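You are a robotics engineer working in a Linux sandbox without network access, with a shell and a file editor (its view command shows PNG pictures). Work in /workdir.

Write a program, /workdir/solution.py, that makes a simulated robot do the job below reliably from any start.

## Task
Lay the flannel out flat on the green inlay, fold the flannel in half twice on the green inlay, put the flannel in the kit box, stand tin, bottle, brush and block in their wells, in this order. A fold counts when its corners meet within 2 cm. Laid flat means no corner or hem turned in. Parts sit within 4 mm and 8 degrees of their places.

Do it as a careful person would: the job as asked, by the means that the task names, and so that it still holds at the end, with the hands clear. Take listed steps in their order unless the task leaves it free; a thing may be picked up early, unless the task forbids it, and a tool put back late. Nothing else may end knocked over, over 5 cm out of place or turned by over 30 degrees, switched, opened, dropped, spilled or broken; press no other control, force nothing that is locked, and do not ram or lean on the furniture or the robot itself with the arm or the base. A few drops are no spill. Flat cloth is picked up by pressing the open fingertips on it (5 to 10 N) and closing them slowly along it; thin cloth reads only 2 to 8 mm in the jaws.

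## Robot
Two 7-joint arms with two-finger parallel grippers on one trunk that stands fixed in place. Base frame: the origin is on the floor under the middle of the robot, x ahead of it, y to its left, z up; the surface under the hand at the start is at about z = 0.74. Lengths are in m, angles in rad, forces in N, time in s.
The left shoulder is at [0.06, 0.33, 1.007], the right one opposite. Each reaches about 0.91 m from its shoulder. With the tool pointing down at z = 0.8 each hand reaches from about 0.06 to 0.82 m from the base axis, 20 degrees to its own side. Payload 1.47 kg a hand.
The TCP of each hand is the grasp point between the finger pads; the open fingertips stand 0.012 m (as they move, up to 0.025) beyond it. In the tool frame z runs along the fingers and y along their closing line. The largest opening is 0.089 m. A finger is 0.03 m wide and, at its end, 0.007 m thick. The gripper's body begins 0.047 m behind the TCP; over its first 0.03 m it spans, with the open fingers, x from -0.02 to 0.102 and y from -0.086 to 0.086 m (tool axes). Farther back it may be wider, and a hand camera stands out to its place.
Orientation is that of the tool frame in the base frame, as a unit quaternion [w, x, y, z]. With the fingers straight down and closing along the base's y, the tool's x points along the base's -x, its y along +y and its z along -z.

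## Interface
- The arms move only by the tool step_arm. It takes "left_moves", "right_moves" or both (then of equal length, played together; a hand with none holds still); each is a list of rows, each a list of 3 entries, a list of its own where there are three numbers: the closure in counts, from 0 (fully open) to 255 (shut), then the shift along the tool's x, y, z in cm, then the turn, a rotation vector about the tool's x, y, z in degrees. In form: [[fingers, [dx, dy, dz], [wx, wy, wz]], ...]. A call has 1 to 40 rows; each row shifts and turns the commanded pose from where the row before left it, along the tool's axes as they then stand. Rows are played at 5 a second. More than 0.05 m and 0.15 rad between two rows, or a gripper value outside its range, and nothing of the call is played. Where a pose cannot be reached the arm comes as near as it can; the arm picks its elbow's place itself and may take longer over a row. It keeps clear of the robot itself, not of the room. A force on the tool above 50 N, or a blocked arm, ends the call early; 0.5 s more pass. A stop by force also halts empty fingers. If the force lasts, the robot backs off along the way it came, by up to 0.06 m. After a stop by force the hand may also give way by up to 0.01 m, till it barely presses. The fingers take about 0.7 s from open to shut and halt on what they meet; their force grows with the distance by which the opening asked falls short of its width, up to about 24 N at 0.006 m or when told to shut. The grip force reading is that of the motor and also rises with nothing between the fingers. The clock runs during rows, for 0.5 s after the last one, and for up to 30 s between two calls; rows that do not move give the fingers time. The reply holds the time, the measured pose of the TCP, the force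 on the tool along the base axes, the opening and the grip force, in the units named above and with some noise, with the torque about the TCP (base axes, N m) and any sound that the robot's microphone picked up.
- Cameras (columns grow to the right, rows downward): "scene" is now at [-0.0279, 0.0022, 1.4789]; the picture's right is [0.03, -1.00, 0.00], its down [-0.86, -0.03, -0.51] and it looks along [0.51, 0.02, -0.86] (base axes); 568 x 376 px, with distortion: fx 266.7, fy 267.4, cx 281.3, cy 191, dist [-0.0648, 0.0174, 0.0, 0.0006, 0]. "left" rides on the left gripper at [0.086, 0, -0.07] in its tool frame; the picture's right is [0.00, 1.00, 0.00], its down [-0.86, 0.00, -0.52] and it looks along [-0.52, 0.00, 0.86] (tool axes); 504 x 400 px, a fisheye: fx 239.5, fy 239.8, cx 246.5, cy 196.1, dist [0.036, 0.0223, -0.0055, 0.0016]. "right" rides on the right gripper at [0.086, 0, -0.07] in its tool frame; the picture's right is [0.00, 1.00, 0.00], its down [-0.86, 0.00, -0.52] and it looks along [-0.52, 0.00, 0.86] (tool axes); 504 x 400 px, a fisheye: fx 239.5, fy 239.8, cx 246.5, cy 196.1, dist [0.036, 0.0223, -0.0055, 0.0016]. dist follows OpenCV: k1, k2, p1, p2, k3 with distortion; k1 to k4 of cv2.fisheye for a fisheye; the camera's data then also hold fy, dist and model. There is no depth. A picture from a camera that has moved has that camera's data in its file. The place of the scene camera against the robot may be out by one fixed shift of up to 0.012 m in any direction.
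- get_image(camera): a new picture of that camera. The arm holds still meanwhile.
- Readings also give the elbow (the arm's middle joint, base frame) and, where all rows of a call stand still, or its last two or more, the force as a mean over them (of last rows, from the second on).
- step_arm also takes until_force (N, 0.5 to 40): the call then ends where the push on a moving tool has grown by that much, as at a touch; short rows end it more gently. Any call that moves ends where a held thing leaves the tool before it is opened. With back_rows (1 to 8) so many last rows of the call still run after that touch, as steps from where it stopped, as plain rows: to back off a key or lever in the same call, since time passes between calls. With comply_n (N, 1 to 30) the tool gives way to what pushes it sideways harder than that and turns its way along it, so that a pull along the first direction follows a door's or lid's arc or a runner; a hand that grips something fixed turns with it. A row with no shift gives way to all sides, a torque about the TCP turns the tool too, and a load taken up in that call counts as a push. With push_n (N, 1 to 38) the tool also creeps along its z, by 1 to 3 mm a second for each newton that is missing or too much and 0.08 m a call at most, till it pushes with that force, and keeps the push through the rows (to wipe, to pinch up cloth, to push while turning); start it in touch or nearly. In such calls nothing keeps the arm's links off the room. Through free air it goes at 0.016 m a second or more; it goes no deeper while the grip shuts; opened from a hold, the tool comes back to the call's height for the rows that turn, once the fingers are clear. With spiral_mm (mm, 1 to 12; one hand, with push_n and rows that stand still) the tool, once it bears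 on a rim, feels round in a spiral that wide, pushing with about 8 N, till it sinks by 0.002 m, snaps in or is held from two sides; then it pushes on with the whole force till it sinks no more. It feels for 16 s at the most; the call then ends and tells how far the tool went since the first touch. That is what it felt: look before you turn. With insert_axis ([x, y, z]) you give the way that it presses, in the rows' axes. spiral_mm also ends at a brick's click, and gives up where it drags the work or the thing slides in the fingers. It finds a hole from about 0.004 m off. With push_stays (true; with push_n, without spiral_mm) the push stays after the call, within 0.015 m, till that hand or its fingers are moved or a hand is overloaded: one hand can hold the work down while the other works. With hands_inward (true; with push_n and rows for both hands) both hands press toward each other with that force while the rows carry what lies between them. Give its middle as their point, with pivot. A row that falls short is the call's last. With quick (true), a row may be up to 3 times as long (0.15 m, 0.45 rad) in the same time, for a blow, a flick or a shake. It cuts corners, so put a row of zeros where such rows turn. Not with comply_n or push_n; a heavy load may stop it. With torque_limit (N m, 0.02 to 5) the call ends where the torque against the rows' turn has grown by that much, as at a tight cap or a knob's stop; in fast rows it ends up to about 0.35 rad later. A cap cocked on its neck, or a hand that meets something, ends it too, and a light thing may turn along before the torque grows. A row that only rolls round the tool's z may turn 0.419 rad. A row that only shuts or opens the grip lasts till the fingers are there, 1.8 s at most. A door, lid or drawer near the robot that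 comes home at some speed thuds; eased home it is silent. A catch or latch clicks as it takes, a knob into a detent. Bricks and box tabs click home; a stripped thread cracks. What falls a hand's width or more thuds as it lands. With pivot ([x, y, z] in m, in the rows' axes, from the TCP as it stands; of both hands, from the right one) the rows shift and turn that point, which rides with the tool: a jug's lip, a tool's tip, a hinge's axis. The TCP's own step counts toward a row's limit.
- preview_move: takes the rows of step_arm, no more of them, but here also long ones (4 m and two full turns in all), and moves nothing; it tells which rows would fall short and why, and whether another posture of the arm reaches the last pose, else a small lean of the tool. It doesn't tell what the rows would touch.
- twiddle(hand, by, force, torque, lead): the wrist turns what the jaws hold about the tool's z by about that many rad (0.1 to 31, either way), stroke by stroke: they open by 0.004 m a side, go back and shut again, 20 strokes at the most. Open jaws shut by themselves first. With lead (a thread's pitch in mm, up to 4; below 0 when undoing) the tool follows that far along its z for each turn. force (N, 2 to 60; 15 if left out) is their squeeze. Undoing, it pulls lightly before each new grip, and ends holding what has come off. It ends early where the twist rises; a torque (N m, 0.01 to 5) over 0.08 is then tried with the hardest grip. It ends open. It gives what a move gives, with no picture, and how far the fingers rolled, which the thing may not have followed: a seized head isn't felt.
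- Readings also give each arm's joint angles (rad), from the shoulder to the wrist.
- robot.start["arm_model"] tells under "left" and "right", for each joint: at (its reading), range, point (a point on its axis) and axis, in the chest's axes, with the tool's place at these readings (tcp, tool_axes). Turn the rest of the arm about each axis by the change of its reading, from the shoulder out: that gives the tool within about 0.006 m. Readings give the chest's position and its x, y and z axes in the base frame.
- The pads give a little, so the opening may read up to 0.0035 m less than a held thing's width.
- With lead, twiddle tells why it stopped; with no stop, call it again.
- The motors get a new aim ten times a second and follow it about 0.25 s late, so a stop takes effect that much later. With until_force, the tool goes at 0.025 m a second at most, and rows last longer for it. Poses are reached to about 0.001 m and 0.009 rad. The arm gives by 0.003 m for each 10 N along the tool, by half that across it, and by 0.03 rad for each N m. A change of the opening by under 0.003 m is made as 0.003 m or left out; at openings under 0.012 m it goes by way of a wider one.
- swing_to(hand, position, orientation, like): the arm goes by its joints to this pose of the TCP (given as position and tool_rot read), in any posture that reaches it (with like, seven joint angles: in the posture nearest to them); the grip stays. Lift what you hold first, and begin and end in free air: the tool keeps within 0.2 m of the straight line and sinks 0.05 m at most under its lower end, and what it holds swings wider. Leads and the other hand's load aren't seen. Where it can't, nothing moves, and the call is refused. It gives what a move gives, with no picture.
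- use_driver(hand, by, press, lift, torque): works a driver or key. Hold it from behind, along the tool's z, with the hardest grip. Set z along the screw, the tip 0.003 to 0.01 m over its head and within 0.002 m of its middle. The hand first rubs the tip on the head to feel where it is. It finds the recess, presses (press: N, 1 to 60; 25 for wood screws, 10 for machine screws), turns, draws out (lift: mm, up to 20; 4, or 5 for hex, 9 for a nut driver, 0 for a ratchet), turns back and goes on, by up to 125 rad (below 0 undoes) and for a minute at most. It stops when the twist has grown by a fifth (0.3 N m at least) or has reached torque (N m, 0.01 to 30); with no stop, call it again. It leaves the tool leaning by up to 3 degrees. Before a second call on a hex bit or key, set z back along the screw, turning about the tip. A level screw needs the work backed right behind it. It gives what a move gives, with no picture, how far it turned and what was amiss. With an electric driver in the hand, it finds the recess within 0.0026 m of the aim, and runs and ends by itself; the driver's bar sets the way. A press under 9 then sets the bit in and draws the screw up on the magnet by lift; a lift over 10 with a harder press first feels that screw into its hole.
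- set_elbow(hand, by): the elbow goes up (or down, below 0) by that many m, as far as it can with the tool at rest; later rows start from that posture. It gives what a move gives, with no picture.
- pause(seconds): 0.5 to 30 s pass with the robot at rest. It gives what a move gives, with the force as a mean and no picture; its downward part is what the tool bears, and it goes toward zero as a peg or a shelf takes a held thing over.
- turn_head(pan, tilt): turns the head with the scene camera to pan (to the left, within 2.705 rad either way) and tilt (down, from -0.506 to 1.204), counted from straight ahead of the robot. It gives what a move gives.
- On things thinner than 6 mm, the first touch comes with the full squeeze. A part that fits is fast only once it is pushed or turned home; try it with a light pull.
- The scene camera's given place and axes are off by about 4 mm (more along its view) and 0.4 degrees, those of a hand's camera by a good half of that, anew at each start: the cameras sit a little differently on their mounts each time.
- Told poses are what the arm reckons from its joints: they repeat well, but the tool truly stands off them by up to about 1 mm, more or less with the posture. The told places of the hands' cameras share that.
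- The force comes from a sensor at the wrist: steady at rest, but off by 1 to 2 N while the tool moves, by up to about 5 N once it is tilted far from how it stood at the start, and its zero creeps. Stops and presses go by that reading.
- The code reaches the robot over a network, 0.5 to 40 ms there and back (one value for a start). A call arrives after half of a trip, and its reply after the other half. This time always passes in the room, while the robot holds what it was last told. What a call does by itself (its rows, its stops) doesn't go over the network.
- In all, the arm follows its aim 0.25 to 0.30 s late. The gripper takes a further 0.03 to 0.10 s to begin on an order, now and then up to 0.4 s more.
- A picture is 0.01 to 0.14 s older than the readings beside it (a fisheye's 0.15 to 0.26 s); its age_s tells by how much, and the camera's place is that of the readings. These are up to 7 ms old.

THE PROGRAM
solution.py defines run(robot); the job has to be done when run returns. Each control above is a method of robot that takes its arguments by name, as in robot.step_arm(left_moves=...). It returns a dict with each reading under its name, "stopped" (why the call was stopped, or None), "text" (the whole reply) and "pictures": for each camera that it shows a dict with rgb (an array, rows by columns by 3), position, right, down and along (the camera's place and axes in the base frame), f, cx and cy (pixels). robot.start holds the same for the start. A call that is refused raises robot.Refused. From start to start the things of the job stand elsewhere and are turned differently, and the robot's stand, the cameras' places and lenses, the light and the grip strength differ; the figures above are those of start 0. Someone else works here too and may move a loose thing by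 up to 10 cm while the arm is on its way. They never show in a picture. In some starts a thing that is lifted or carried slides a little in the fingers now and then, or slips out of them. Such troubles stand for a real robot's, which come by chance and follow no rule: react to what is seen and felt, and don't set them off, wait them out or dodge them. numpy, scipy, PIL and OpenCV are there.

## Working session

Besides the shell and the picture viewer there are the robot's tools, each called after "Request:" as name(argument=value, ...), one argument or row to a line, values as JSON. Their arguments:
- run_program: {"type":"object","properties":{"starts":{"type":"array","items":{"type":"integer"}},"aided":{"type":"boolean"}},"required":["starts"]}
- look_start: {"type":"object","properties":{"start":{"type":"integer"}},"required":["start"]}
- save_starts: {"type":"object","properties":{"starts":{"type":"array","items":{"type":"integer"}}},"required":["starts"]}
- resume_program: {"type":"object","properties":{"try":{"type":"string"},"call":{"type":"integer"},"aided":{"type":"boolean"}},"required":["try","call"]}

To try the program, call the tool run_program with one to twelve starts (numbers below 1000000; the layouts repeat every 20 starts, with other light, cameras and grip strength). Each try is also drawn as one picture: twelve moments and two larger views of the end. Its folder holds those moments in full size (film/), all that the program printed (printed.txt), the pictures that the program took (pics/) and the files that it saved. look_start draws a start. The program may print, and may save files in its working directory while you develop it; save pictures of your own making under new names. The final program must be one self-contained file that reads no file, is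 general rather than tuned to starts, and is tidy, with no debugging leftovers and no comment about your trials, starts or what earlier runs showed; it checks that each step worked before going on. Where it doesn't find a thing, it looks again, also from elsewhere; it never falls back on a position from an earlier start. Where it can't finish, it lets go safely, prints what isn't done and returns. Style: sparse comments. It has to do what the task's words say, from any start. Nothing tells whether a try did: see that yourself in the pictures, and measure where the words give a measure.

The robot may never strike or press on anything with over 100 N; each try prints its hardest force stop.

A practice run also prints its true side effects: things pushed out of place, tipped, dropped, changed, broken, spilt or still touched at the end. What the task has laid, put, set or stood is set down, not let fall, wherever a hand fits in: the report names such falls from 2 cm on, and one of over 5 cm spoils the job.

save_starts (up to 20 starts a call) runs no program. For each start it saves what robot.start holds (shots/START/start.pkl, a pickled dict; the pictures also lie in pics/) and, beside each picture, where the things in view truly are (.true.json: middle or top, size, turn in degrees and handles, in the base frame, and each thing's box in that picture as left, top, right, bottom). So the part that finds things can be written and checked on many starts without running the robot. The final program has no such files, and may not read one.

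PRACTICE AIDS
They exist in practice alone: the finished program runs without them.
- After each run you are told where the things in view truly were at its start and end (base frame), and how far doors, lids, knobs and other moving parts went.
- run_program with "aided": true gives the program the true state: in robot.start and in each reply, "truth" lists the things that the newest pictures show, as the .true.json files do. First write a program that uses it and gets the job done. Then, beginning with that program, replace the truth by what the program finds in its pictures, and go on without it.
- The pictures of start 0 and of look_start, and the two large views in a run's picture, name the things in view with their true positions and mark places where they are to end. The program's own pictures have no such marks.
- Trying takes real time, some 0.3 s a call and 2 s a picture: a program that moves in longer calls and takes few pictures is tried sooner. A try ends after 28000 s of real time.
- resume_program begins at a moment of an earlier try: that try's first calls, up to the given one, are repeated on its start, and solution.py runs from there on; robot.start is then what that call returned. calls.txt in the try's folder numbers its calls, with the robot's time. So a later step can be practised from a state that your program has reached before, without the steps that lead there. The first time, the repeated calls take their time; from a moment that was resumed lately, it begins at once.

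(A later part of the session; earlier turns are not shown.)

```bash
cd /workdir && cat src/80_pincers.py src/50_cloth.py
```

```text
TIP = 0.025
PINCH = 0.04
ONE_LAYER, TWO_LAYERS = 0.0012, 0.0026
CLOSING = [PINCH, PINCH, PINCH, 0.031, 0.022, 0.0135, 0, 0]
OPENING = [0, 0, 0.014, 0.022, 0.03, 0.038, 0.046, 0.046]


def low_edge(R):
    """Where along their width leaning fingertips bear on the table."""
    return -0.015 * float(np.clip(12 * R[2, 0], -1, 1))


class Hold:
    """Two pinches on the flannel, and how the hands stand to the line from the right one to the left one."""

    def __init__(self, poses, apart=0.0):
        self.apart = apart
        self.edge = {h: low_edge(R) for h, (_, R) in poses.items()}
        left, right = ((poses[h][0] + poses[h][1] @ (self.edge[h], 0, TIP))[:2] for h in HANDS)
        self.mid, self.angle, self.span = (left + right) / 2, bearing(left - right), norm(left - right)
        self.turn = {h: aim_of(R)[0] - self.angle for h, (_, R) in poses.items()}


class Pincers:
    """Pinches cloth up, carries it and lets it go, with one hand or both."""

    def __init__(self, scene):
        self.scene, self.table, self.rig = scene, scene.table, scene.rig

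    def pose(self, hand, xy, z, heading, lean=(0.0, 0.0), edge=None):
        """The tool pose with the fingertips at a height over a place; near the table both are equally high."""
        def place(R):
            x = low_edge(R) if edge is None else edge
            return at(xy, self.table.z + z + 0.015 * abs(R[2, 0]) + x * R[2, 0]) - R @ (x, 0, TIP)

        if z < 0.02:
            try:
                return self.rig.reach(hand, place, heading, lean, toward(heading))
            except Unreachable:
                pass
        p, R = self.rig.reach(hand, place, heading, lean)
        if z < 0.005 and abs(R[2, 1]) > 0.11:
            raise Unreachable
        return p, R

    def pair(self, hold, mid, z, angle, span=None, roll=0.0, sway=0.0):
        """Both hands' poses in a hold, their wrists leaning ahead by roll and to the left by sway."""
        e = toward(angle)
        return {h: self.pose(h, mid + SIDES[h] * e * (span or hold.span) / 2, z, angle + hold.turn[h],
                             roll * across(e) - (SIDES[h] * hold.apart + sway) * e, hold.edge[h]) for h in HANDS}

    def glide(self, hold, start, end, **lean):
        """Stages between two (middle, height, angle) of a hold."""
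        (mid0, z0, angle0), (mid1, z1, angle1) = start, end
        twist = wrap(angle1 - angle0)
        n = int(max(norm(mid1 - mid0) / 0.1, abs(z1 - z0) / 0.12, abs(twist) / 11)) + 1
        return [self.pair(hold, mid0 + u * (mid1 - mid0), z0 + u * (z1 - z0), angle0 + u * twist, **lean)
                for u in np.arange(1, n + 1) / n]

    def poses(self):
        return {h: (self.rig.place(h), self.rig.axes(h)) for h in HANDS}

    def raised(self, poses, height, opening=None):
        return {h: (p + UP * height, R, opening) for h, (p, R) in poses.items()}

    def ways(self, stages):
        return {h: [stage[h] for stage in stages] for h in stages[0]}

    def clearance(self, hand, q, opening):
        points, radii = self.rig.balls(hand, q, opening)
        return np.min(self.scene.distance(points[2:]) - radii[2:])

    def feasible(self, stages, start=None):
        """Whether the arms can go through the stages, from where they are or from some poses."""
        if start and not self.fits(start):
            return False
        q = {h: self.rig.joints(h) for h in HANDS}
        q.update({h: self.rig.posture(h, *pose) for h, pose in (start or {}).items()})
        if any(joints is None for joints in q.values()):
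            return False
        state = start and {h: (*pose, PINCH) for h, pose in {**self.poses(), **start}.items()}
        poses = self.rig.route(self.ways(stages), start=state)
        return self.rig.rehearse(poses, q, self.clearance)[0] > (0.006 if start else 0.0)

    def holding(self, hands=HANDS):
        return all(self.rig.opening[h] == 0 and self.rig.width(h) > 0.0007 for h in hands)

    def go(self, stages, step=0.035, **options):
        """Carry the cloth through the stages; tells whether it is still held at their end."""
        if not self.feasible(stages):
            return False
        stopped = self.rig.move(self.ways(stages), step, 0.1, **options)
        return not stopped and self.rig.arrived(self.ways(stages)) and self.holding(stages[0])

    def hover(self, poses, opening=PINCH):
        ways = self.ways([self.raised(poses, 0.09, opening)])
        if self.rig.fly(ways, drift=0.3):
            return True
        if len(poses) == 2:
            self.table.park()
            return all(self.rig.fly({h: ways[h]}, drift=0.3) for h in ('right', 'left'))
        return False

    def fits(self, poses):
        """Whether the open fingers stand clear of the box and the things."""
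        fingers = finger_balls(PINCH)
        return all(np.min(self.scene.distance(p + fingers[:, :3] @ R.T) - fingers[:, 3]) > 0.012 for p, R in poses.values())

    def press(self, hands, openings, force, staying=None):
        """Keep the fingertips on the table with a force while the jaws move.

        A hand with a direction in staying moves so that its finger on that side stays where it stands.
        """
        moves = {}
        for hand in hands:
            way = self.rig.axes(hand).T @ at((staying or {}).get(hand, (0, 0)), 0) * 100
            steps = -np.diff(np.maximum(np.r_[self.rig.opening[hand], openings], 0.003)) / 2
            moves[hand + '_moves'] = [[counts(w), (way * s).tolist(), [0, 0, 0]] for w, s in zip(openings, steps)]
            self.rig.opening[hand] = openings[-1]
        self.rig.call('step_arm', push_n=force, **moves)

    def wipe(self, hand, out):
        """Press and open the jaws, so that one finger stays while the other one slides outward."""
        side = np.sign(self.rig.axes(hand)[:2, 1] @ out)
        widths = np.r_[0.014, 0.014, np.linspace(0.014, 0.08, 9), 0.08]
        rows = [[counts(new), [0, 50 * side * (new - old), 100 * (fingertip(old) - fingertip(new))], [0, 0, 0]]
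                for old, new in zip(widths, widths[1:])]
        self.rig.opening[hand] = widths[-1]
        self.rig.call('step_arm', push_n=6, **{hand + '_moves': rows})
        self.rig.move({hand: [(self.rig.place(hand) + UP * 0.09, None)]})

    def pinch(self, tries, force, least=None, staying=None):
        """Pinch at one set of poses after the other, until each hand holds at least its thickness of cloth."""
        todo = list(tries[0])
        for poses in tries:
            poses = {h: poses[h] for h in todo}
            self.rig.move(self.ways([self.raised(poses, 0.03, PINCH), poses]), 0.03)
            self.press(todo, CLOSING, force, staying)
            shut = {h: (poses[h][0] + at((staying or {}).get(h, (0, 0)), 0) * 0.0185, poses[h][1]) for h in todo}
            self.rig.move(self.ways([self.raised(shut, 0.035)]), rest=3)
            todo = [h for h in todo if self.rig.width(h) < (least or {}).get(h, ONE_LAYER)]
            if not todo:
                return True
            partly = [h for h in todo if self.holding([h])]
            if partly:
                self.rig.move({h: [shut[h]] for h in partly}, 0.012)
                self.press(partly, OPENING, 6, staying)
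        return False

    def release(self, hands=HANDS, onward=(0.0, 0.0)):
        """Open a little and lift the hands away."""
        self.rig.move({h: [(None, None, 0.022), (None, None), (self.rig.place(h) + at(onward, 0.03), None),
                           (self.rig.place(h) + at(onward, 0.1), None)] for h in hands})

    def abandon(self, home):
        """Bring whatever is still held back over the inlay, lower it and let go."""
        rig = self.rig
        hands = [h for h in HANDS if self.holding([h])]
        for hand in HANDS:
            if hand not in hands and rig.place(hand)[2] < self.table.z + 0.1:
                self.release([hand])
        try:
            if len(hands) == 2:
                hold = Hold(self.poses(), 15.0 * (norm(rig.place('left') - rig.place('right')) < 0.2))
                low = rig.place('left')[2] < self.table.z + 0.12 and self.table.on_inlay(hold.mid)
                high = (hold.mid, 0.3, hold.angle)
                stages = [self.pair(hold, hold.mid, 0.02, hold.angle)] if low else [
                    self.pair(hold, *high), *self.glide(hold, high, (home - (0.08, 0), 0.3, 90)),
                    *self.glide(hold, (home - (0.08, 0), 0.3, 90), (home + (0.06, 0), 0.03, 90))]
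                self.go(stages)
            elif hands:
                hand, p = hands[0], rig.place(hands[0])
                self.table.park(*set(HANDS) - {hand})
                heading, side = aim_of(rig.axes(hand))[0], np.array([0, SIDES[hand]])
                low = p[2] < self.table.z + 0.12 and self.table.on_inlay(p)
                spots = [(p, 0.02)] if low else [(p, 0.42), (home - 0.1 * side, 0.42), (home + 0.1 * side, 0.03)]
                self.go([{hand: self.pose(hand, xy[:2], z, heading)} for xy, z in spots])
        except Unreachable:
            pass
        if hands:
            self.release(hands)
SIDE = 0.312


class Shape:
    """The flannel's silhouette on the table, with its pointed places."""

    def __init__(self, grid, mask):
        self.grid, self.mask = grid, mask
        self.area = mask.sum() * grid.cell ** 2
        self.mid = grid.xy[mask].mean(0)
        line = ndimage.gaussian_filter1d(grid.outline(mask), 1.0, axis=0, mode='wrap')
        if np.sum(line[:, 0] * np.roll(line[:, 1], -1) - line[:, 1] * np.roll(line[:, 0], -1)) < 0:
            line = line[::-1]
        arc = np.r_[0, np.cumsum(np.linalg.norm(np.diff(line, axis=0, append=line[:1]), axis=1))]
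        even = np.arange(0, arc[-1], 0.002)
        self.line = np.stack([np.interp(even, arc, np.r_[c, c[0]]) for c in line.T], -1)

    def cover(self, xy, radius):
        offsets = self.grid.cell * (np.argwhere(disc(radius / self.grid.cell)) - np.ceil(radius / self.grid.cell))
        return float(self.grid.read(self.mask, xy + offsets).mean())

    def nearest(self, xy):
        return self.line[np.argmin(np.linalg.norm(self.line - xy, axis=1))]

    def tips(self, widest=140):
        """Convex vertices as (place, inward direction, angle)."""
        a, b = np.roll(self.line, 11, 0) - self.line, np.roll(self.line, -11, 0) - self.line
        angle = np.degrees(np.arctan2(b[:, 0] * a[:, 1] - b[:, 1] * a[:, 0], np.sum(a * b, 1))) % 360
        peaks = np.flatnonzero((angle == ndimage.minimum_filter1d(angle, 19, mode='wrap')) & (angle < widest))
        return [(self.line[i], unit(unit(a[i]) + unit(b[i])), angle[i]) for i in peaks]

    def bulge(self, a, b):
        """How far the outline strays from the straight line between two of its points."""
        i, j = sorted(np.argmin(np.linalg.norm(self.line - end, axis=1)) for end in (a, b))
        off = np.abs((self.line - a) @ across(unit(b - a)))
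        return min(off[i:j + 1].max(), np.r_[off[j:], off[:i + 1]].max())

    def pinch_near(self, xy, closing, opening, share=0.6):
        """The pinch nearest to a place at which both fingertips stand on cloth."""
        steps = np.arange(-0.06, 0.0601, 0.002)
        spots = xy + np.stack(np.meshgrid(steps, steps), -1).reshape(-1, 2)
        pad = np.array([u * across(closing) + v * closing for u in np.linspace(-0.014, 0.014, 8) for v in (-0.002, 0.002)])
        stand = [self.grid.read(self.mask, spots[:, None] + pad + s * (opening / 2 + 0.003) * closing).mean(1)
                 for s in (-1, 1)]
        cost = np.linalg.norm(spots - xy, axis=1) + 0.3 * np.maximum(share - np.minimum(*stand), 0)
        return spots[np.argmin(cost)]


class Quad:
    """The four-sided figure that fits a silhouette, with its corners counterclockwise."""

    def __init__(self, shape):
        line = np.roll(shape.line, -np.argmax(np.linalg.norm(shape.line - shape.mid, axis=1)), 0)
        opposite = np.argmax(np.linalg.norm(line - line[0], axis=1))
        off = (line - line[0]) @ across(line[opposite] - line[0])
        ends = [0, np.argmin(off[:opposite]), opposite, opposite + np.argmax(off[opposite:]), len(line)]
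        edges = []
        for i, j in zip(ends, ends[1:]):
            part = line[np.linspace(0.9 * i + 0.1 * j, 0.1 * i + 0.9 * j, 60).astype(int) % len(line)]
            normal = np.linalg.svd(part - part.mean(0))[2][1]
            edges.append(np.r_[normal, normal @ part.mean(0)])
        pairs = np.stack([np.roll(edges, 1, 0), edges], 1)
        self.corners = np.array([np.linalg.lstsq(pair[:, :2], pair[:, 2], rcond=None)[0] for pair in pairs])
        following = np.roll(self.corners, -1, 0)
        self.mid, self.middles = self.corners.mean(0), (self.corners + following) / 2
        self.sides = np.linalg.norm(following - self.corners, axis=1)
        self.diagonals = np.linalg.norm(self.corners[:2] - self.corners[2:], axis=1)
        self.blunt = max(np.linalg.norm(line - corner, axis=1).min() for corner in self.corners)
        self.stray = np.abs(line @ np.array(edges)[:, :2].T - np.array(edges)[:, 2]).min(1).max()

    def shifts(self, side):
        """The shortest moves that take the corners to those of a square."""
        spokes = (self.corners - self.mid) @ (1, 1j)
        turns = 1j ** np.arange(4)
        moves = side / np.sqrt(2) * turns * np.exp(1j * np.angle(np.sum(spokes / turns))) - spokes
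        return np.c_[moves.real, moves.imag]

    def facing(self, direction):
        """The number of the side that faces most toward a direction."""
        return int(np.argmax([unit(middle - self.mid) @ direction for middle in self.middles]))


def cloth_plan(table, cam, height=0.003):
    """Plan views of where a picture shows the flannel, and of where it can tell."""
    grid, z = table.grid, table.z + height
    sure = (cam.blue < -0.52) & (cam.red > 0.2) & (cam.red < 0.56) & (cam.value > 25) & ~cam.hidden
    likely = (cam.red > 0.19) & (cam.blue < -0.2) & (cam.value > 12) & ~cam.hidden
    sure, likely = (grid.warp(cam, image, z) > 0.5 for image in (sure, likely))
    on_inlay = np.all((grid.xy > table.low + 0.006) & (grid.xy < table.high - 0.006), -1)
    sure = largest(grow(shrink(sure, 1), 2)) & sure
    mask = sure | (likely & on_inlay & grow(sure, 5))
    mask = ndimage.binary_fill_holes(shrink(grow(mask, 1.5), 1.5))
    return largest(mask), grid.warp(cam, cam.hidden, z, 1.0) < 0.5
```

```bash
cd /workdir && sed -n 148,196p src/85_flannel.py; cat dev/harness.py dev/h2.py dev/h3.py dev/x8.py lg.sh dev/w.py
```

```text
        return np.array([middle + side * 0.113, self.home[1]])

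    def spread(self, shape, tips, inward, headings, side):
        """Hang the flannel from the ends of a hem, lay it out and smooth those corners outward."""
        hands = self.hands
        if not self.pinch_tips(shape, tips, {h: CORNER * inward[h] for h in HANDS}, headings, inward):
            return False
        if not self.hang_and_lay(self.spread_end(side), side, SIDE - 0.004 - norm(tips['left'] - tips['right'])):
            return False
        hands.press(HANDS, OPENING, 5, {h: unit((-side, -SIDES[h])) for h in HANDS})
        self.rig.move({h: [(self.rig.place(h) + UP * 0.1, None)] for h in HANDS})
        return True

    def likely_corners(self, shape):
        """The tips of a heap, first those that are near and look right-angled at any scale."""
        def cost(tip):
            misfit = sum(abs(shape.cover(tip[0], radius) - 0.24) for radius in (0.03, 0.06, 0.09))
            return misfit + 0.5 * tip[0][0] + sum(norm(tip[0] - spot) < 0.07 for spot in self.thick)

        return sorted(shape.tips(), key=cost)

    def shoulders(self, shape, held):
        """Where the hems that run from the far tip of a drawn-out flannel turn into its flanks, the wider one first."""
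        reach = np.linalg.norm(shape.line - held, axis=1)
        far = shape.line[np.argmax(reach)]
        aside = (shape.line - held) @ across(unit(far - held))
        usable = (np.linalg.norm(shape.line - far, axis=1) > 0.085) & (reach > reach.max() - 0.15)
        scores = [np.where(usable & (side * aside > 0), side * aside + 0.45 * reach, 0) for side in (1, -1)]
        return [shape.line[np.argmax(score)] for score in sorted(scores, key=np.max, reverse=True) if score.any()]

    def open_heap(self, shape):
        """Draw the flannel out by a corner, take a hem across from it, and spread it between the two."""
        hands = self.hands
        tips = self.likely_corners(shape)
        for last in (False, True):
            if not self.draw_out(shape, tips):
                return False
            held = self.rig.place('left')[:2]
            views = (self.table.view('right', held + offset, 0.34, -45, 0.0, 0.04) for offset in ((-0.11, -0.33), (-0.1, -0.38)))
            cam = next(filter(None, views), None)
            mask = cloth_plan(self.table, cam)[0] if cam else None
            if cam is None or mask.sum() < 500:
                return False
            shape = Shape(self.table.grid, mask)
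            tips = sorted(shape.tips(150), key=lambda tip: -norm(tip[0] - held))
            if last or not tips or norm(tips[0][0] - held) > 0.32:
                break
            hands.release(['left'], 0.02 * toward(58))
            self.table.park('right')

import time, pickle, os
LOG=open('log.txt','w')
def log(*a):
    print(*[np.round(x,3).tolist() if isinstance(x,np.ndarray) else (round(x,4) if isinstance(x,float) else x) for x in a],file=LOG,flush=True)
SIG={0: [0.3876, 0.0573, 1.0599, 0.3857, -0.2556, 1.0872], 1: [0.3799, 0.0943, 1.0846, 0.4148, -0.2048, 1.0568], 2: [0.4628, -0.0019, 1.0597, 0.3746, -0.272, 1.0838], 3: [0.4435, 0.131, 0.9928, 0.4373, -0.3595, 1.0657], 4: [0.5456, 0.023, 1.0247, 0.4425, -0.3324, 1.0427], 5: [0.458, 0.0667, 1.0228, 0.4466, -0.4063, 1.0471], 6: [0.459, 0.1976, 1.0661, 0.4168, -0.201, 1.0218], 7: [0.4353, 0.1566, 1.0369, 0.4126, -0.2095, 1.0839], 8: [0.5431, 0.2445, 0.9837, 0.4229, -0.1883, 1.0356], 9: [0.4124, 0.2106, 1.0703, 0.4273, -0.1774, 1.0203], 10: [0.4446, 0.128, 1.0173, 0.4519, -0.3261, 0.9855], 11: [0.3824, 0.0851, 1.0727, 0.4457, -0.3304, 0.9954], 12: [0.382, 0.0863, 1.0654, 0.4189, -0.1965, 1.0215], 13: [0.4242, 0.1855, 1.0547, 0.4494, -0.2082, 0.9867], 14: [0.4311, 0.1686, 1.0001, 0.5445, -0.2361, 0.9974], 15: [0.4528, 0.096, 1.0515, 0.4699, -0.4212, 1.0164], 16: [0.3804, 0.0925, 1.0735, 0.4689, -0.2561, 1.003], 17: [0.3783, 0.1026, 1.0764, 0.4141, -0.206, 1.0503], 18: [0.445, 0.1275, 1.0225, 0.4028, -0.2274, 1.0442], 19: [0.4343, 0.158, 0.996, 0.4686, -0.256, 0.9996]}
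def layout(robot):
    v=np.array(robot.start['left_position']+robot.start['right_position'])
    return min(SIG,key=lambda k:np.linalg.norm(v-SIG[k]))
STATE={'n':0,'truth':None,'tag':'','t0':time.time()}
_call=Rig.call
def call(self,name,**k):
    t=time.time(); STATE['n']+=1
    try: r=_call(self,name,**k)
    except self.robot.Refused as e:
        log('#',STATE['n'],name,'REFUSED',e); raise
    if r.get('truth'): STATE['truth']=r['truth']
    extra=[l for l in r['text'].split('head pan')[-1].split('\n')[1:] if not l.startswith('stopped')] if 'head pan' in r['text'] else ''
    hs=[h for h in HANDS if h+'_moves' in k or k.get('hand')==h]
    log('#',STATE['n'],name,k.get('camera',''),'t=%s'%r.get('t'),'(%.0f)'%(time.time()-t),(r.get('stopped') or '')[:110],extra or '',
        *['%s %s F%s w%s/%s'%(h[0],r[h+'_position'],r[h+'_force'],r[h+'_gripper_width'],r[h+'_finger_force']) for h in hs if h+'_position' in r])
    if name=='get_image':
        pickle.dump({'pic':r['pictures'][k['camera']],'cam':k['camera'],'truth':r.get('truth'),'last':{a:b for a,b in self.now.items() if a not in('pictures','arm_model')}},open('p%03d_%s.pkl'%(STATE['n'],STATE['tag'] or k['camera']),'wb'))
    return r
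Rig.call=call
_play=Rig.play
def play(self,poses,**k):
    why=_play(self,poses,**k)
    off={h:norm(self.place(h)-p[-1][0]) for h,p in poses.items()}
    if not why and max(off.values())>0.004 and not k.get('push_n'): log('   SHORT',{h:round(v,3) for h,v in off.items()},[l for l in self.now['text'].split('\n') if not l.startswith(('left_','right_','chest','head','t:'))],*[self.joints(h) for h in off])
    return why
Rig.play=play
def true(name,top=False):
    for x in STATE['truth'] or []:
        if x['name']==name and (name!='kit box' or ('top' in x)==top): return x
def corners(say=True):
    f=true('flannel')
    if f and say: log('   TRUE cloth',f['own_corners'],f['lies_open'],f['top_z'],{k:v for k,v in f.items() if k not in('own_corners','lies_open','top_z','name','corners','centre')})
    return f and np.array(f['own_corners'])
def snap(rig,cam,tag):
    STATE['tag']=tag; c=rig.look(cam); STATE['tag']=''; return c
def boot(robot,n):
    "rig and table at a resumed moment of start n"
    s=pickle.load(open('/workdir/shots/%d/start.pkl'%n,'rb'))
    robot.start.setdefault('arm_model',s['arm_model'])
    if 'left_position' not in robot.start: robot.start.update(robot.pause(seconds=0.5))
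    rig=Rig(robot); t=Table(rig); t.survey(t.read(Cam(s['pictures']['scene']),'scene')); STATE['truth']=robot.start.get('truth'); return rig,t
def save_state(scene):
    t=scene.table
    pickle.dump({'table':{k:v for k,v in t.__dict__.items() if k not in('rig','grid')},'wall':t.rig.wall,'box':(scene.box.mid,scene.box.yaw,scene.box.z),'things':[(x.kind.name,x.mid,x.axes) for x in scene.things.values()]},open('state.pkl','wb'))
def boot2(robot,run):
    n=int(run.split('start')[-1])%20
    rig,t=boot(robot,n); s=pickle.load(open('/workdir/runs/%s/state.pkl'%run,'rb')); t.__dict__.update(s['table']); rig.wall=s['wall']
    sc=Scene(t); sc.box=Box(*s['box']); K={k.name:k for k in KINDS}; sc.things={n:Thing(K[n],m,a) for n,m,a in s['things']}
    return rig,t,sc
def variant():
    "next number from a counter shared by parallel tries"
    for k in range(100):
        try: os.mkdir('/workdir/state/v%d'%k); return k
        except FileExistsError: pass
FULL={'tin':'polish tin','bottle':'cleaner bottle','brush':'round brush','block':'buffing block'}
def cmp(th):
    x=th and true(FULL[th.kind.name])
    return th and (th.kind.name,np.round(th.mid,4).tolist(),'tilt %.1f match %.2f'%(th.tilt,th.match),x and ('err',np.round((th.mid-x['centre'])*1e3,1).tolist(),x['tilt']))
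def wrapm(cls,name,after,tag=None):
    f=getattr(cls,name)
    def g(self,*a,**k):
        if tag: STATE['tag']=tag
        r=f(self,*a,**k); after(self,r,*a); return r
    setattr(cls,name,g)
wrapm(Scene,'survey',lambda s,r,*a:log('SURVEY',s.box.mid,s.box.yaw,*[cmp(t) for t in s.things.values()]),'survey')
wrapm(Scene,'inspect',lambda s,r,*a:log('INSPECT',cmp(r)),'insp')
wrapm(Scene,'study_box',lambda s,r,*a:log('BOX',s.box.mid.round(4).tolist(),s.box.yaw,true('kit box') and true('kit box')['centre']),'box')
wrapm(Scene,'is_seated',lambda s,r,k,c:log('SEATED',r,k.name,s.box.well(k.name).round(4).tolist(),true(FULL[k.name])))
for nm in('seat','stand','lay'): wrapm(Stower,'plan_'+nm,lambda s,r,th,nm=nm:log('PLAN',nm,r and (np.round(th.held_from(*r[0]).axis,2).tolist(),np.round(r[1].mid,3).tolist(),round(aim_of(r[0][1])[0]))))
wrapm(Stower,'pick',lambda s,r,*a:log('PICK',r),'pre')
wrapm(Stower,'carry',lambda s,r,*a:log('CARRY',r))
wrapm(Stower,'insert',lambda s,r,*a:log('INSERT',r))
def cloth_obstacle(t,cam):
    m=cloth_plan(t,cam)[0]; g=t.grid; d=(ndimage.distance_transform_edt(~m)*g.cell).astype(np.float32); f=Scene.distance
    def distance(self,points,skip=None):
        ij=np.clip(np.round(g.index(points)).astype(int),0,np.array(g.shape)-1)
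        return np.minimum(f(self,points,skip),np.hypot(d[ij[...,0],ij[...,1]],np.maximum(points[...,2]-0.77,0))+0.02)
    Scene.distance=distance
def qs(s):
    q=Quad(s); return 'area %.2f sides %s diag %s blunt %.0f stray %.0f'%(s.area/SIDE**2,np.round(q.sides*1e3).astype(int).tolist(),np.round(q.diagonals*1e3).astype(int).tolist(),q.blunt*1e3,q.stray*1e3)
def tc():
    f=true('flannel')
    if not f: return ''
    C=np.array(f['own_corners']); D=np.round(1e3*np.array([norm(C[i]-C[j]) for i,j in((0,1),(1,2),(2,3),(3,0),(0,2),(1,3))])).astype(int).tolist()
    return '| open %s d %s'%(f['lies_open'],D)
def tuck(s):
    f=true('flannel')
    if not f or s.area<0.7*SIDE**2: return ''
    q=Quad(s); C=np.array(f['own_corners'])[:,:2]; k=q.facing(toward(0))
    return 'tuck FR,FL,NL,NR %s'%[int(1e3*np.linalg.norm(C-q.corners[(k+i)%4],axis=1).min()) for i in range(4)]
wrapm(Flannel,'overview',lambda s,r,*a:log('VIEW',STATE['n'],qs(r),tc(),tuck(r)),'over')
wrapm(Flannel,'closer',lambda s,r,sh,h,tip:r[1] is None and log('GONE',h,tip),'close')
wrapm(Flannel,'unmoved',lambda s,r,*a:r or log('MOVED'),'hover')
wrapm(Flannel,'draw_out',lambda s,r,*a:(STATE.update(tag='cone'),log('DRAW',STATE['n'],r)))
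wrapm(Flannel,'plan_spread',lambda s,r,*a:log('SPREAD',r and (np.round(r[0]['left'],2).tolist(),np.round(r[0]['right'],2).tolist(),[round(x) for x in r[2].values()],r[3])))
wrapm(Flannel,'hang_and_lay',lambda s,r,*a:log('LAID',STATE['n'],r,round(norm(np.subtract(*s.let_go_at)),3) if r else ''))
for nm in('square_up','wipe_open','fetch','flatten','fold','into_box'): wrapm(Flannel,nm,lambda s,r,*a,nm=nm:log(nm.upper(),STATE['n'],r if isinstance(r,bool) else ''))
wrapm(Flannel,'is_folded',lambda s,r,sh,k:log('FOLDED',k,r))
wrapm(Flannel,'is_in_box',lambda s,r,sh:log('INBOX',r,np.abs(s.scene.box.local(sh.line)-Box.BAY).max(0)))
wrapm(Pincers,'abandon',lambda s,r,*a:log('ABANDON',STATE['n']))
wrapm(Pincers,'pinch',lambda s,r,t,*a:log('PINCH',STATE['n'],r,[s.rig.width(h) for h in t[0]]))
wrapm(Pincers,'go',lambda s,r,*a:r or log('GOFAIL',STATE['n'],[s.rig.width(h) for h in HANDS]))
wrapm(Table,'fit_mounts',lambda *a:0); STATE['tag']='cal'
_run=run
def run(robot):
    STATE['truth']=robot.start.get('truth')
    try: _run(robot)
    except Exception:
        import traceback; log('CRASH',traceback.format_exc()); print('crash')
    log('END',STATE['n'],round(time.time()-STATE['t0']))
_run8=run
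def run(robot):
    global ROUNDS,ATTEMPTS,SWAY,CORNER
    L=layout(robot); ROUNDS,ATTEMPTS=10,1
    SWAY=0.09*(L%2==0); CORNER=0.042 if L%4<2 else 0.034
    log('variant',SWAY,CORNER); _run8(robot)
#!/bin/bash
# compact cloth log: ./lg.sh 027 [starts]
r=$1; shift
for d in $(if [ $# -gt 0 ]; then for n in "$@"; do echo runs/${r}_start$n; done; else ls -d runs/${r}_start* | sort -V; fi); do echo "== $d"
grep -E "^(variant|VIEW|DRAW|SPREAD|PINCH|GOFAIL|GONE|MOVED|ABANDON|SQUARE_UP|WIPE_OPEN|FLATTEN|FOLD|FOLDED|INTO_BOX|INBOX|FETCH|CRASH|END|NOTE)" $d/log.txt | sed -E 's/^SPREAD.*, (-?1)\)/s\1/; s/^PINCH [0-9]+ True/P/; s/^SQUARE_UP [0-9]+ True/SQ/; s/^WIPE_OPEN [0-9]+/WIPE/; s/^DRAW [0-9]+ True/D/; s/, /,/g; s/0\.00//g; s/ FR,FL,NL,NR//; s/area 0?/a/; s/sides //; s/diag //; s/blunt /b/; s/stray /s/; s/open 0?//; s/ \| / /' | tr '\n' ' ' | sed 's/VIEW/\n/g'; echo; done
exec(open('/workdir/dev/off.py').read())
# last overview of each round, one row per start
r=sys.argv[1]; cols=int(sys.argv[2]); starts=sys.argv[3].split(','); scale=float(sys.argv[4]) if len(sys.argv)>4 else 0.6; first=int(sys.argv[5]) if len(sys.argv)>5 else 1
ims=[];lb=[]
for n in starts:
    run='runs/%s_start%s'%(r,n); g=np.array(truth(int(n)%20)['green inlay']['top'][:2]); grid=Grid(g-[0.26,0.25],g+[0.23,0.25],0.0013); row=[]
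    calls=[int(l.split()[1]) for l in open(run+'/log.txt') if l.startswith('VIEW')]
    for c in calls[first:first+cols]:
        fs=glob.glob(run+'/p%03d_*.pkl'%c)
        if not fs: continue
        d=pickle.load(open(fs[0],'rb')); i=plan_img(grid,Cam(d['pic']))
        for x in d['truth'] or []:
            if x['name']=='flannel':
                for k,p in enumerate(x['own_corners']): cv2.circle(i,ppx(grid,p),4,(0,0,255),1); cv2.putText(i,str(k),np.add(ppx(grid,p),4),0,0.5,(255,0,0))
        row.append((i,'%s/%d'%(n,c)))
    row+=[(np.zeros((9,9,3),np.uint8),'')]*(cols-len(row)); ims+=[x[0] for x in row]; lb+=[x[1] for x in row]
sheet(ims,cols if cols>5 else 2*cols,'/tmp/a.png',lb,scale)
```

```bash
cd /workdir && cat src/00_head.py src/30_rig.py
```

```text
import itertools

import cv2
import numpy as np
from scipy import ndimage, optimize
from scipy.spatial.transform import Rotation

HANDS = ('left', 'right')
SIDES = {'left': 1, 'right': -1}
EYE = np.array([0.086, 0.0, -0.07])
UP = np.array([0.0, 0.0, 1.0])


class Trouble(Exception):
    """A step could not be done."""


class Unreachable(Trouble):
    """An arm can't take a pose."""


def unit(v):
    v = np.asarray(v, float)
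    return v / (np.linalg.norm(v) + 1e-12)


def norm(v):
    return float(np.linalg.norm(v))


def wrap(deg, period=360.0):
    return (deg + period / 2) % period - period / 2


def bearing(v):
    return float(np.degrees(np.arctan2(v[1], v[0])))


def toward(deg):
    return np.array([np.cos(np.radians(deg)), np.sin(np.radians(deg))])


def across(v):
    return np.array([-v[1], v[0]], float)


def at(xy, z):
    return np.array([xy[0], xy[1], z], float)


def ramp(x, zero, one):
    return np.clip((x - zero) / (one - zero), 0.0, 1.0)


def turn(rotvec):
    return cv2.Rodrigues(np.asarray(rotvec, float))[0]


def turn_of(R):
    return Rotation.from_matrix(R).as_rotvec()


def spin(deg):
    return turn(UP * np.radians(deg))


def aim(heading, lean=(0.0, 0.0)):
    """Tool axes with the camera side toward a heading and the fingers leaning off the plumb line (degrees)."""
    tilt = turn(np.radians([lean[1], -lean[0], 0.0]))
    return tilt @ spin(heading) @ np.diag([1.0, -1.0, -1.0])


def aim_of(R):
    z = R[:, 2]
    lean = unit(z[:2]) * np.degrees(np.arctan2(norm(z[:2]), -z[2]))
    return bearing(turn(np.radians([-lean[1], lean[0], 0.0])) @ R[:, 0]), lean


OPENINGS = [0.0, 0.0056, 0.0121, 0.0187, 0.0328, 0.0468, 0.068, 0.0887]
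COUNTS = [255, 240, 220, 200, 160, 120, 60, 0]


# Balls that wrap a gripper and its camera: x, y, z in the tool's axes, and radius.
HAND_BALLS = np.array([
    [0, 0.01, 0.005, 0.02], [0, -0.01, 0.005, 0.02], [0, 0.03, -0.055, 0.027], [0, -0.03, -0.055, 0.027],
    [0, 0.018, -0.1, 0.037], [0, -0.018, -0.1, 0.037], [0, 0, -0.16, 0.048], [0, 0, -0.205, 0.045],
    [0, 0, -0.255, 0.047], [-0.04, 0, -0.1, 0.026], [0.097, 0, -0.085, 0.023], [0.06, 0, -0.11, 0.016]])


def fingertip(opening):
    """How far the fingertips stand beyond the TCP."""
    return float(np.interp(opening, [0.03, 0.045, 0.06, 0.075, 0.0887], [0.025, 0.0235, 0.021, 0.0172, 0.012]))


def finger_balls(opening):
    """Small balls that wrap the two fingers, as in HAND_BALLS."""
    heights = np.linspace(fingertip(opening) - 0.0035, -0.03, 7)
    radii = 0.0035 + 0.14 * (heights[0] - heights)
    return np.array([(x * (0.015 - r), y * (opening / 2 + r), z, r)
                     for z, r in zip(heights, radii) for x in (-1, 0, 1) for y in (-1, 1)])


def counts(width):
    return int(round(np.interp(width, OPENINGS, COUNTS)))


class Rig:
    """The two arms and the cameras, commanded in the base frame."""

    def __init__(self, robot):
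        self.robot = robot
        self.now = robot.start
        chest = np.array(self.now['chest position'], float)
        self.chain = {h: Chain(self.now['arm_model'][h], chest, self.now['chest axes']) for h in HANDS}
        self.wall, self.ceiling = -np.inf, np.inf
        self.opening = {h: self.width(h) if self.width(h) > 0.009 else 0.0 for h in HANDS}

    def call(self, name, **args):
        reply = getattr(self.robot, name)(**args)
        if 'left_position' in reply:
            self.now = reply
        return reply

    def look(self, camera):
        return Cam(self.call('get_image', camera=camera)['pictures'][camera])

    def place(self, hand):
        return np.array(self.now[hand + '_position'], float)

    def axes(self, hand):
        w, x, y, z = self.now[hand + '_tool_rot']
        return Rotation.from_quat([x, y, z, w]).as_matrix()

    def joints(self, hand):
        return np.array(self.now[hand + '_joint angles'], float)

    def width(self, hand):
        return float(self.now[hand + '_gripper_width'])

    def force(self, hand):
        return np.array(self.now.get(hand + '_mean force', self.now[hand + '_force']), float)

    def azimuth(self, hand, p):
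        return bearing(p[:2] - self.chain[hand].point[0][:2])

    def elbow_turn(self, hand, p, R):
        """The third joint's angle: the right arm reaches left partly by it, to keep its elbow off the wall."""
        return 0.5 * np.radians(max(self.azimuth(hand, p - 0.15 * R[:, 2]), 0.0)) if hand == 'right' else 0.0

    def posture(self, hand, p, R):
        """Joint angles for a pose with the elbow up; None if out of reach."""
        chain = self.chain[hand]
        side = chain.axis[0][2]
        az = self.azimuth(hand, p - 0.15 * R[:, 2])
        roll, third = np.radians(wrap(aim_of(R)[0] - az)), self.elbow_turn(hand, p, R)
        q = chain.solve(p, R, [side * np.radians(az) - third, 0.2, third, 1.9, 0, 1.0, -side * roll], lean=third)
        if q is None:
            return None
        q[[4, 6]] = wrap(q[[4, 6]], 2 * np.pi)
        return q if chain.allows(q) else None

    def comfortable(self, hand, p, R, bend=0.75):
        q = self.posture(hand, p, R)
        return q is not None and bend < q[3] < 2.97 and self.off_wall(hand, q) > 0.008

    def off_wall(self, hand, q):
        points, radii = self.balls(hand, q, 0.0887)
        return np.min(points[:, 1] - radii) - self.wall

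    def reach(self, hand, place, heading, lean=(0.0, 0.0), along=None):
        """The pose place(axes) with no more added lean (outward, or only along a line) than the arm needs."""
        out = toward(self.azimuth(hand, place(aim(heading, lean))))
        if along is not None:
            out = along * np.sign(along @ out)
        for more in sorted(range(-30, 46, 3), key=abs):
            R = aim(heading, lean + more * out)
            if self.comfortable(hand, place(R), R, 0.96):
                return place(R), R
        raise Unreachable

    def swing(self, hand, p, R):
        """Go to a pose by the joints, higher up if the hand would dip toward the table on the way."""
        p0, R0 = self.place(hand), self.axes(hand)
        for lift in (0.0, 0.05, 0.1):
            q0 = self.chain[hand].solve(p0 + lift * UP, R0, self.joints(hand))
            q1 = self.posture(hand, p + lift * UP, R)
            if q0 is None or q1 is None:
                return
            path = [self.balls(hand, q, 0.0887) for q in np.linspace(q0, q1, 16)]
            sides, lows = np.array([np.min(points[:, 1:] - radii[:, None], 0) for points, radii in path]).T
            if sides.min() < min(sides[0] - 0.004, self.wall):
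                return
            if lows.min() > min(lows[0] - lift, lows[-1] - lift, self.ceiling) - 0.005:
                break
        if lift and self.move({hand: [(p0 + lift * UP, None)]}):
            return
        x, y, z, w = Rotation.from_matrix(R).as_quat()
        try:
            reply = self.call('swing_to', hand=hand, position=(p + lift * UP).tolist(),
                              orientation=[w, x, y, z], like=q1.tolist())
        except self.robot.Refused:
            return
        if reply['stopped']:
            raise Unreachable('the %s arm is blocked' % hand)
        if lift:
            self.move({hand: [(p, R)]}, rest=1)

    def balls(self, hand, q, opening):
        tcp, R, points, axes = self.chain[hand].frames(q)
        local = HAND_BALLS[:, :3].copy()
        local[:4, 1] += np.sign(local[:4, 1]) * opening * np.array([0.45, 0.45, 0.35, 0.35])
        elbow, wrist = points[3], points[5]
        bend = wrist + axes[4] * (axes[4] @ (elbow - wrist))
        fore, yoke = bend - wrist, wrist - 0.055 * axes[5]
        limb = [wrist, yoke, yoke + 0.2 * fore, wrist + 0.45 * fore, wrist + 0.7 * fore, bend, elbow]
        return np.vstack([tcp + local @ R.T, limb]), np.r_[HAND_BALLS[:, 3], 0.05, 0.047, 0.042, 0.058, 0.058, 0.07, 0.11]

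    def room(self, q, opening):
        """The least gap between the two arms, or from an arm to the wall."""
        (a, ra), (b, rb) = (self.balls(h, q[h], opening[h]) for h in HANDS)
        between = np.min(np.linalg.norm(a[:, None] - b, axis=-1) - ra[:, None] - rb)
        return min(between, np.min(b[:, 1] - rb) - self.wall + 0.004)

    def rehearse(self, poses, q=None, clearance=None):
        """Follow poses in thought as the arm would; gives the least gap (-1 if it can't) and the last joints."""
        q = dict(q or {h: self.joints(h) for h in HANDS})
        opening, gap = dict(self.opening), np.inf
        for stage in zip(*poses.values()):
            for hand, (p, R, width) in zip(poses, stage):
                q[hand], opening[hand] = self.chain[hand].solve(p, R, q[hand], rounds=10), width
                if q[hand] is None or not self.chain[hand].allows(q[hand]):
                    return -1.0, None
                if clearance:
                    gap = min(gap, clearance(hand, q[hand], width))
            gap = min(gap, self.room(q, opening))
            if gap < -0.01:
                return gap, None
        return gap, q

    def route(self, ways, step=0.045, rate=0.12, start=None):
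        """Rows' poses through each hand's waypoints (place, axes[, opening]); None keeps the value."""
        state = dict(start or {h: (self.place(h), self.axes(h), self.opening[h]) for h in ways})
        poses = {h: [] for h in ways}
        for stage in zip(*ways.values()):
            legs, rows = {}, 1
            for hand, point in zip(ways, stage):
                p0, R0, w0 = state[hand]
                p1, R1, w1 = [old if new is None else new for new, old in zip((*point, None), state[hand])]
                (h0, l0), (h1, l1) = aim_of(R0), aim_of(R1)
                a0, a1 = self.azimuth(hand, p0), self.azimuth(hand, p1)
                twist = wrap(h1 - h0)
                if max(norm(l0), norm(l1)) < 40 and abs(twist) > 12:
                    twist = a1 + wrap(h1 - a1) - a0 - wrap(h0 - a0)  # never through the wrist's end stop
                swept = np.radians(np.hypot(twist, norm(l1 - l0)))
                rows = max(rows, int(np.ceil(norm(p1 - p0) / step)), int(np.ceil(swept / rate)))
                legs[hand] = (p0, p1 - p0, h0, twist, l0, l1 - l0, w0, w1 - w0)
                state[hand] = (np.asarray(p1, float), R1, w1)
            for hand, (p0, dp, h0, dh, l0, dl, w0, dw) in legs.items():
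                poses[hand] += [(p0 + u * dp, aim(h0 + u * dh, l0 + u * dl), w0 + u * dw)
                                for u in np.arange(1, rows + 1) / rows]
        return poses

    def play(self, poses, **options):
        rows = {}
        for hand, path in poses.items():
            p, R = self.place(hand), self.axes(hand)
            rows[hand] = []
            for q, S, width in path:
                rows[hand].append([counts(width), np.round(R.T @ (q - p) * 100, 4).tolist(),
                                   np.round(np.degrees(turn_of(R.T @ S)), 4).tolist()])
                p, R = q, S
        for i in range(0, max(map(len, rows.values())), 40):
            reply = self.call('step_arm', **{h + '_moves': r[i:i + 40] for h, r in rows.items()}, **options)
            for hand, path in poses.items():
                self.opening[hand] = path[min(i + 39, len(path) - 1)][2]
            if reply['stopped']:
                return reply['stopped']
        return None

    def move(self, ways, step=0.045, rate=0.12, rest=0, **options):
        poses = self.route(ways, step, rate)
        return self.play({h: path + path[-1:] * rest for h, path in poses.items()}, **options)

    def fly(self, ways, drift=0.7):
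        """Free moves of empty hands: along the waypoints if the arms can, else by the joints to the last one."""
        poses = self.route(ways, 0.09, 0.26)
        gap, q = self.rehearse(poses)
        if gap > 0.004 and all(abs(q[h][2] - self.elbow_turn(h, *poses[h][-1][:2])) < drift for h in ways):
            if self.play({h: path + path[-1:] * 2 for h, path in poses.items()}, quick=True):
                return False
        if not self.arrived(poses):
            try:
                for hand in list(ways) * len(ways):
                    if not self.arrived({hand: poses[hand]}):
                        self.swing(hand, *poses[hand][-1][:2])
            except Unreachable:
                return False
            widths = {h: path[-1][2] for h, path in poses.items() if counts(path[-1][2]) != counts(self.opening[h])}
            if widths and self.arrived(poses):
                self.grip(widths)
        return self.arrived(poses)

    def arrived(self, poses, slack=0.012):
        return all(norm(self.place(h) - path[-1][0]) < slack and norm(turn_of(self.axes(h).T @ path[-1][1])) < 0.06
                   for h, path in poses.items())

    def grip(self, widths, rows=1, rest=0, **options):
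        moves = {}
        for hand, width in widths.items():
            way = list(np.linspace(self.opening[hand], width, rows + 1)[1:]) + [width] * rest
            moves[hand + '_moves'] = [[counts(w), [0, 0, 0], [0, 0, 0]] for w in way]
            self.opening[hand] = width
        return self.call('step_arm', **moves, **options)['stopped']
```

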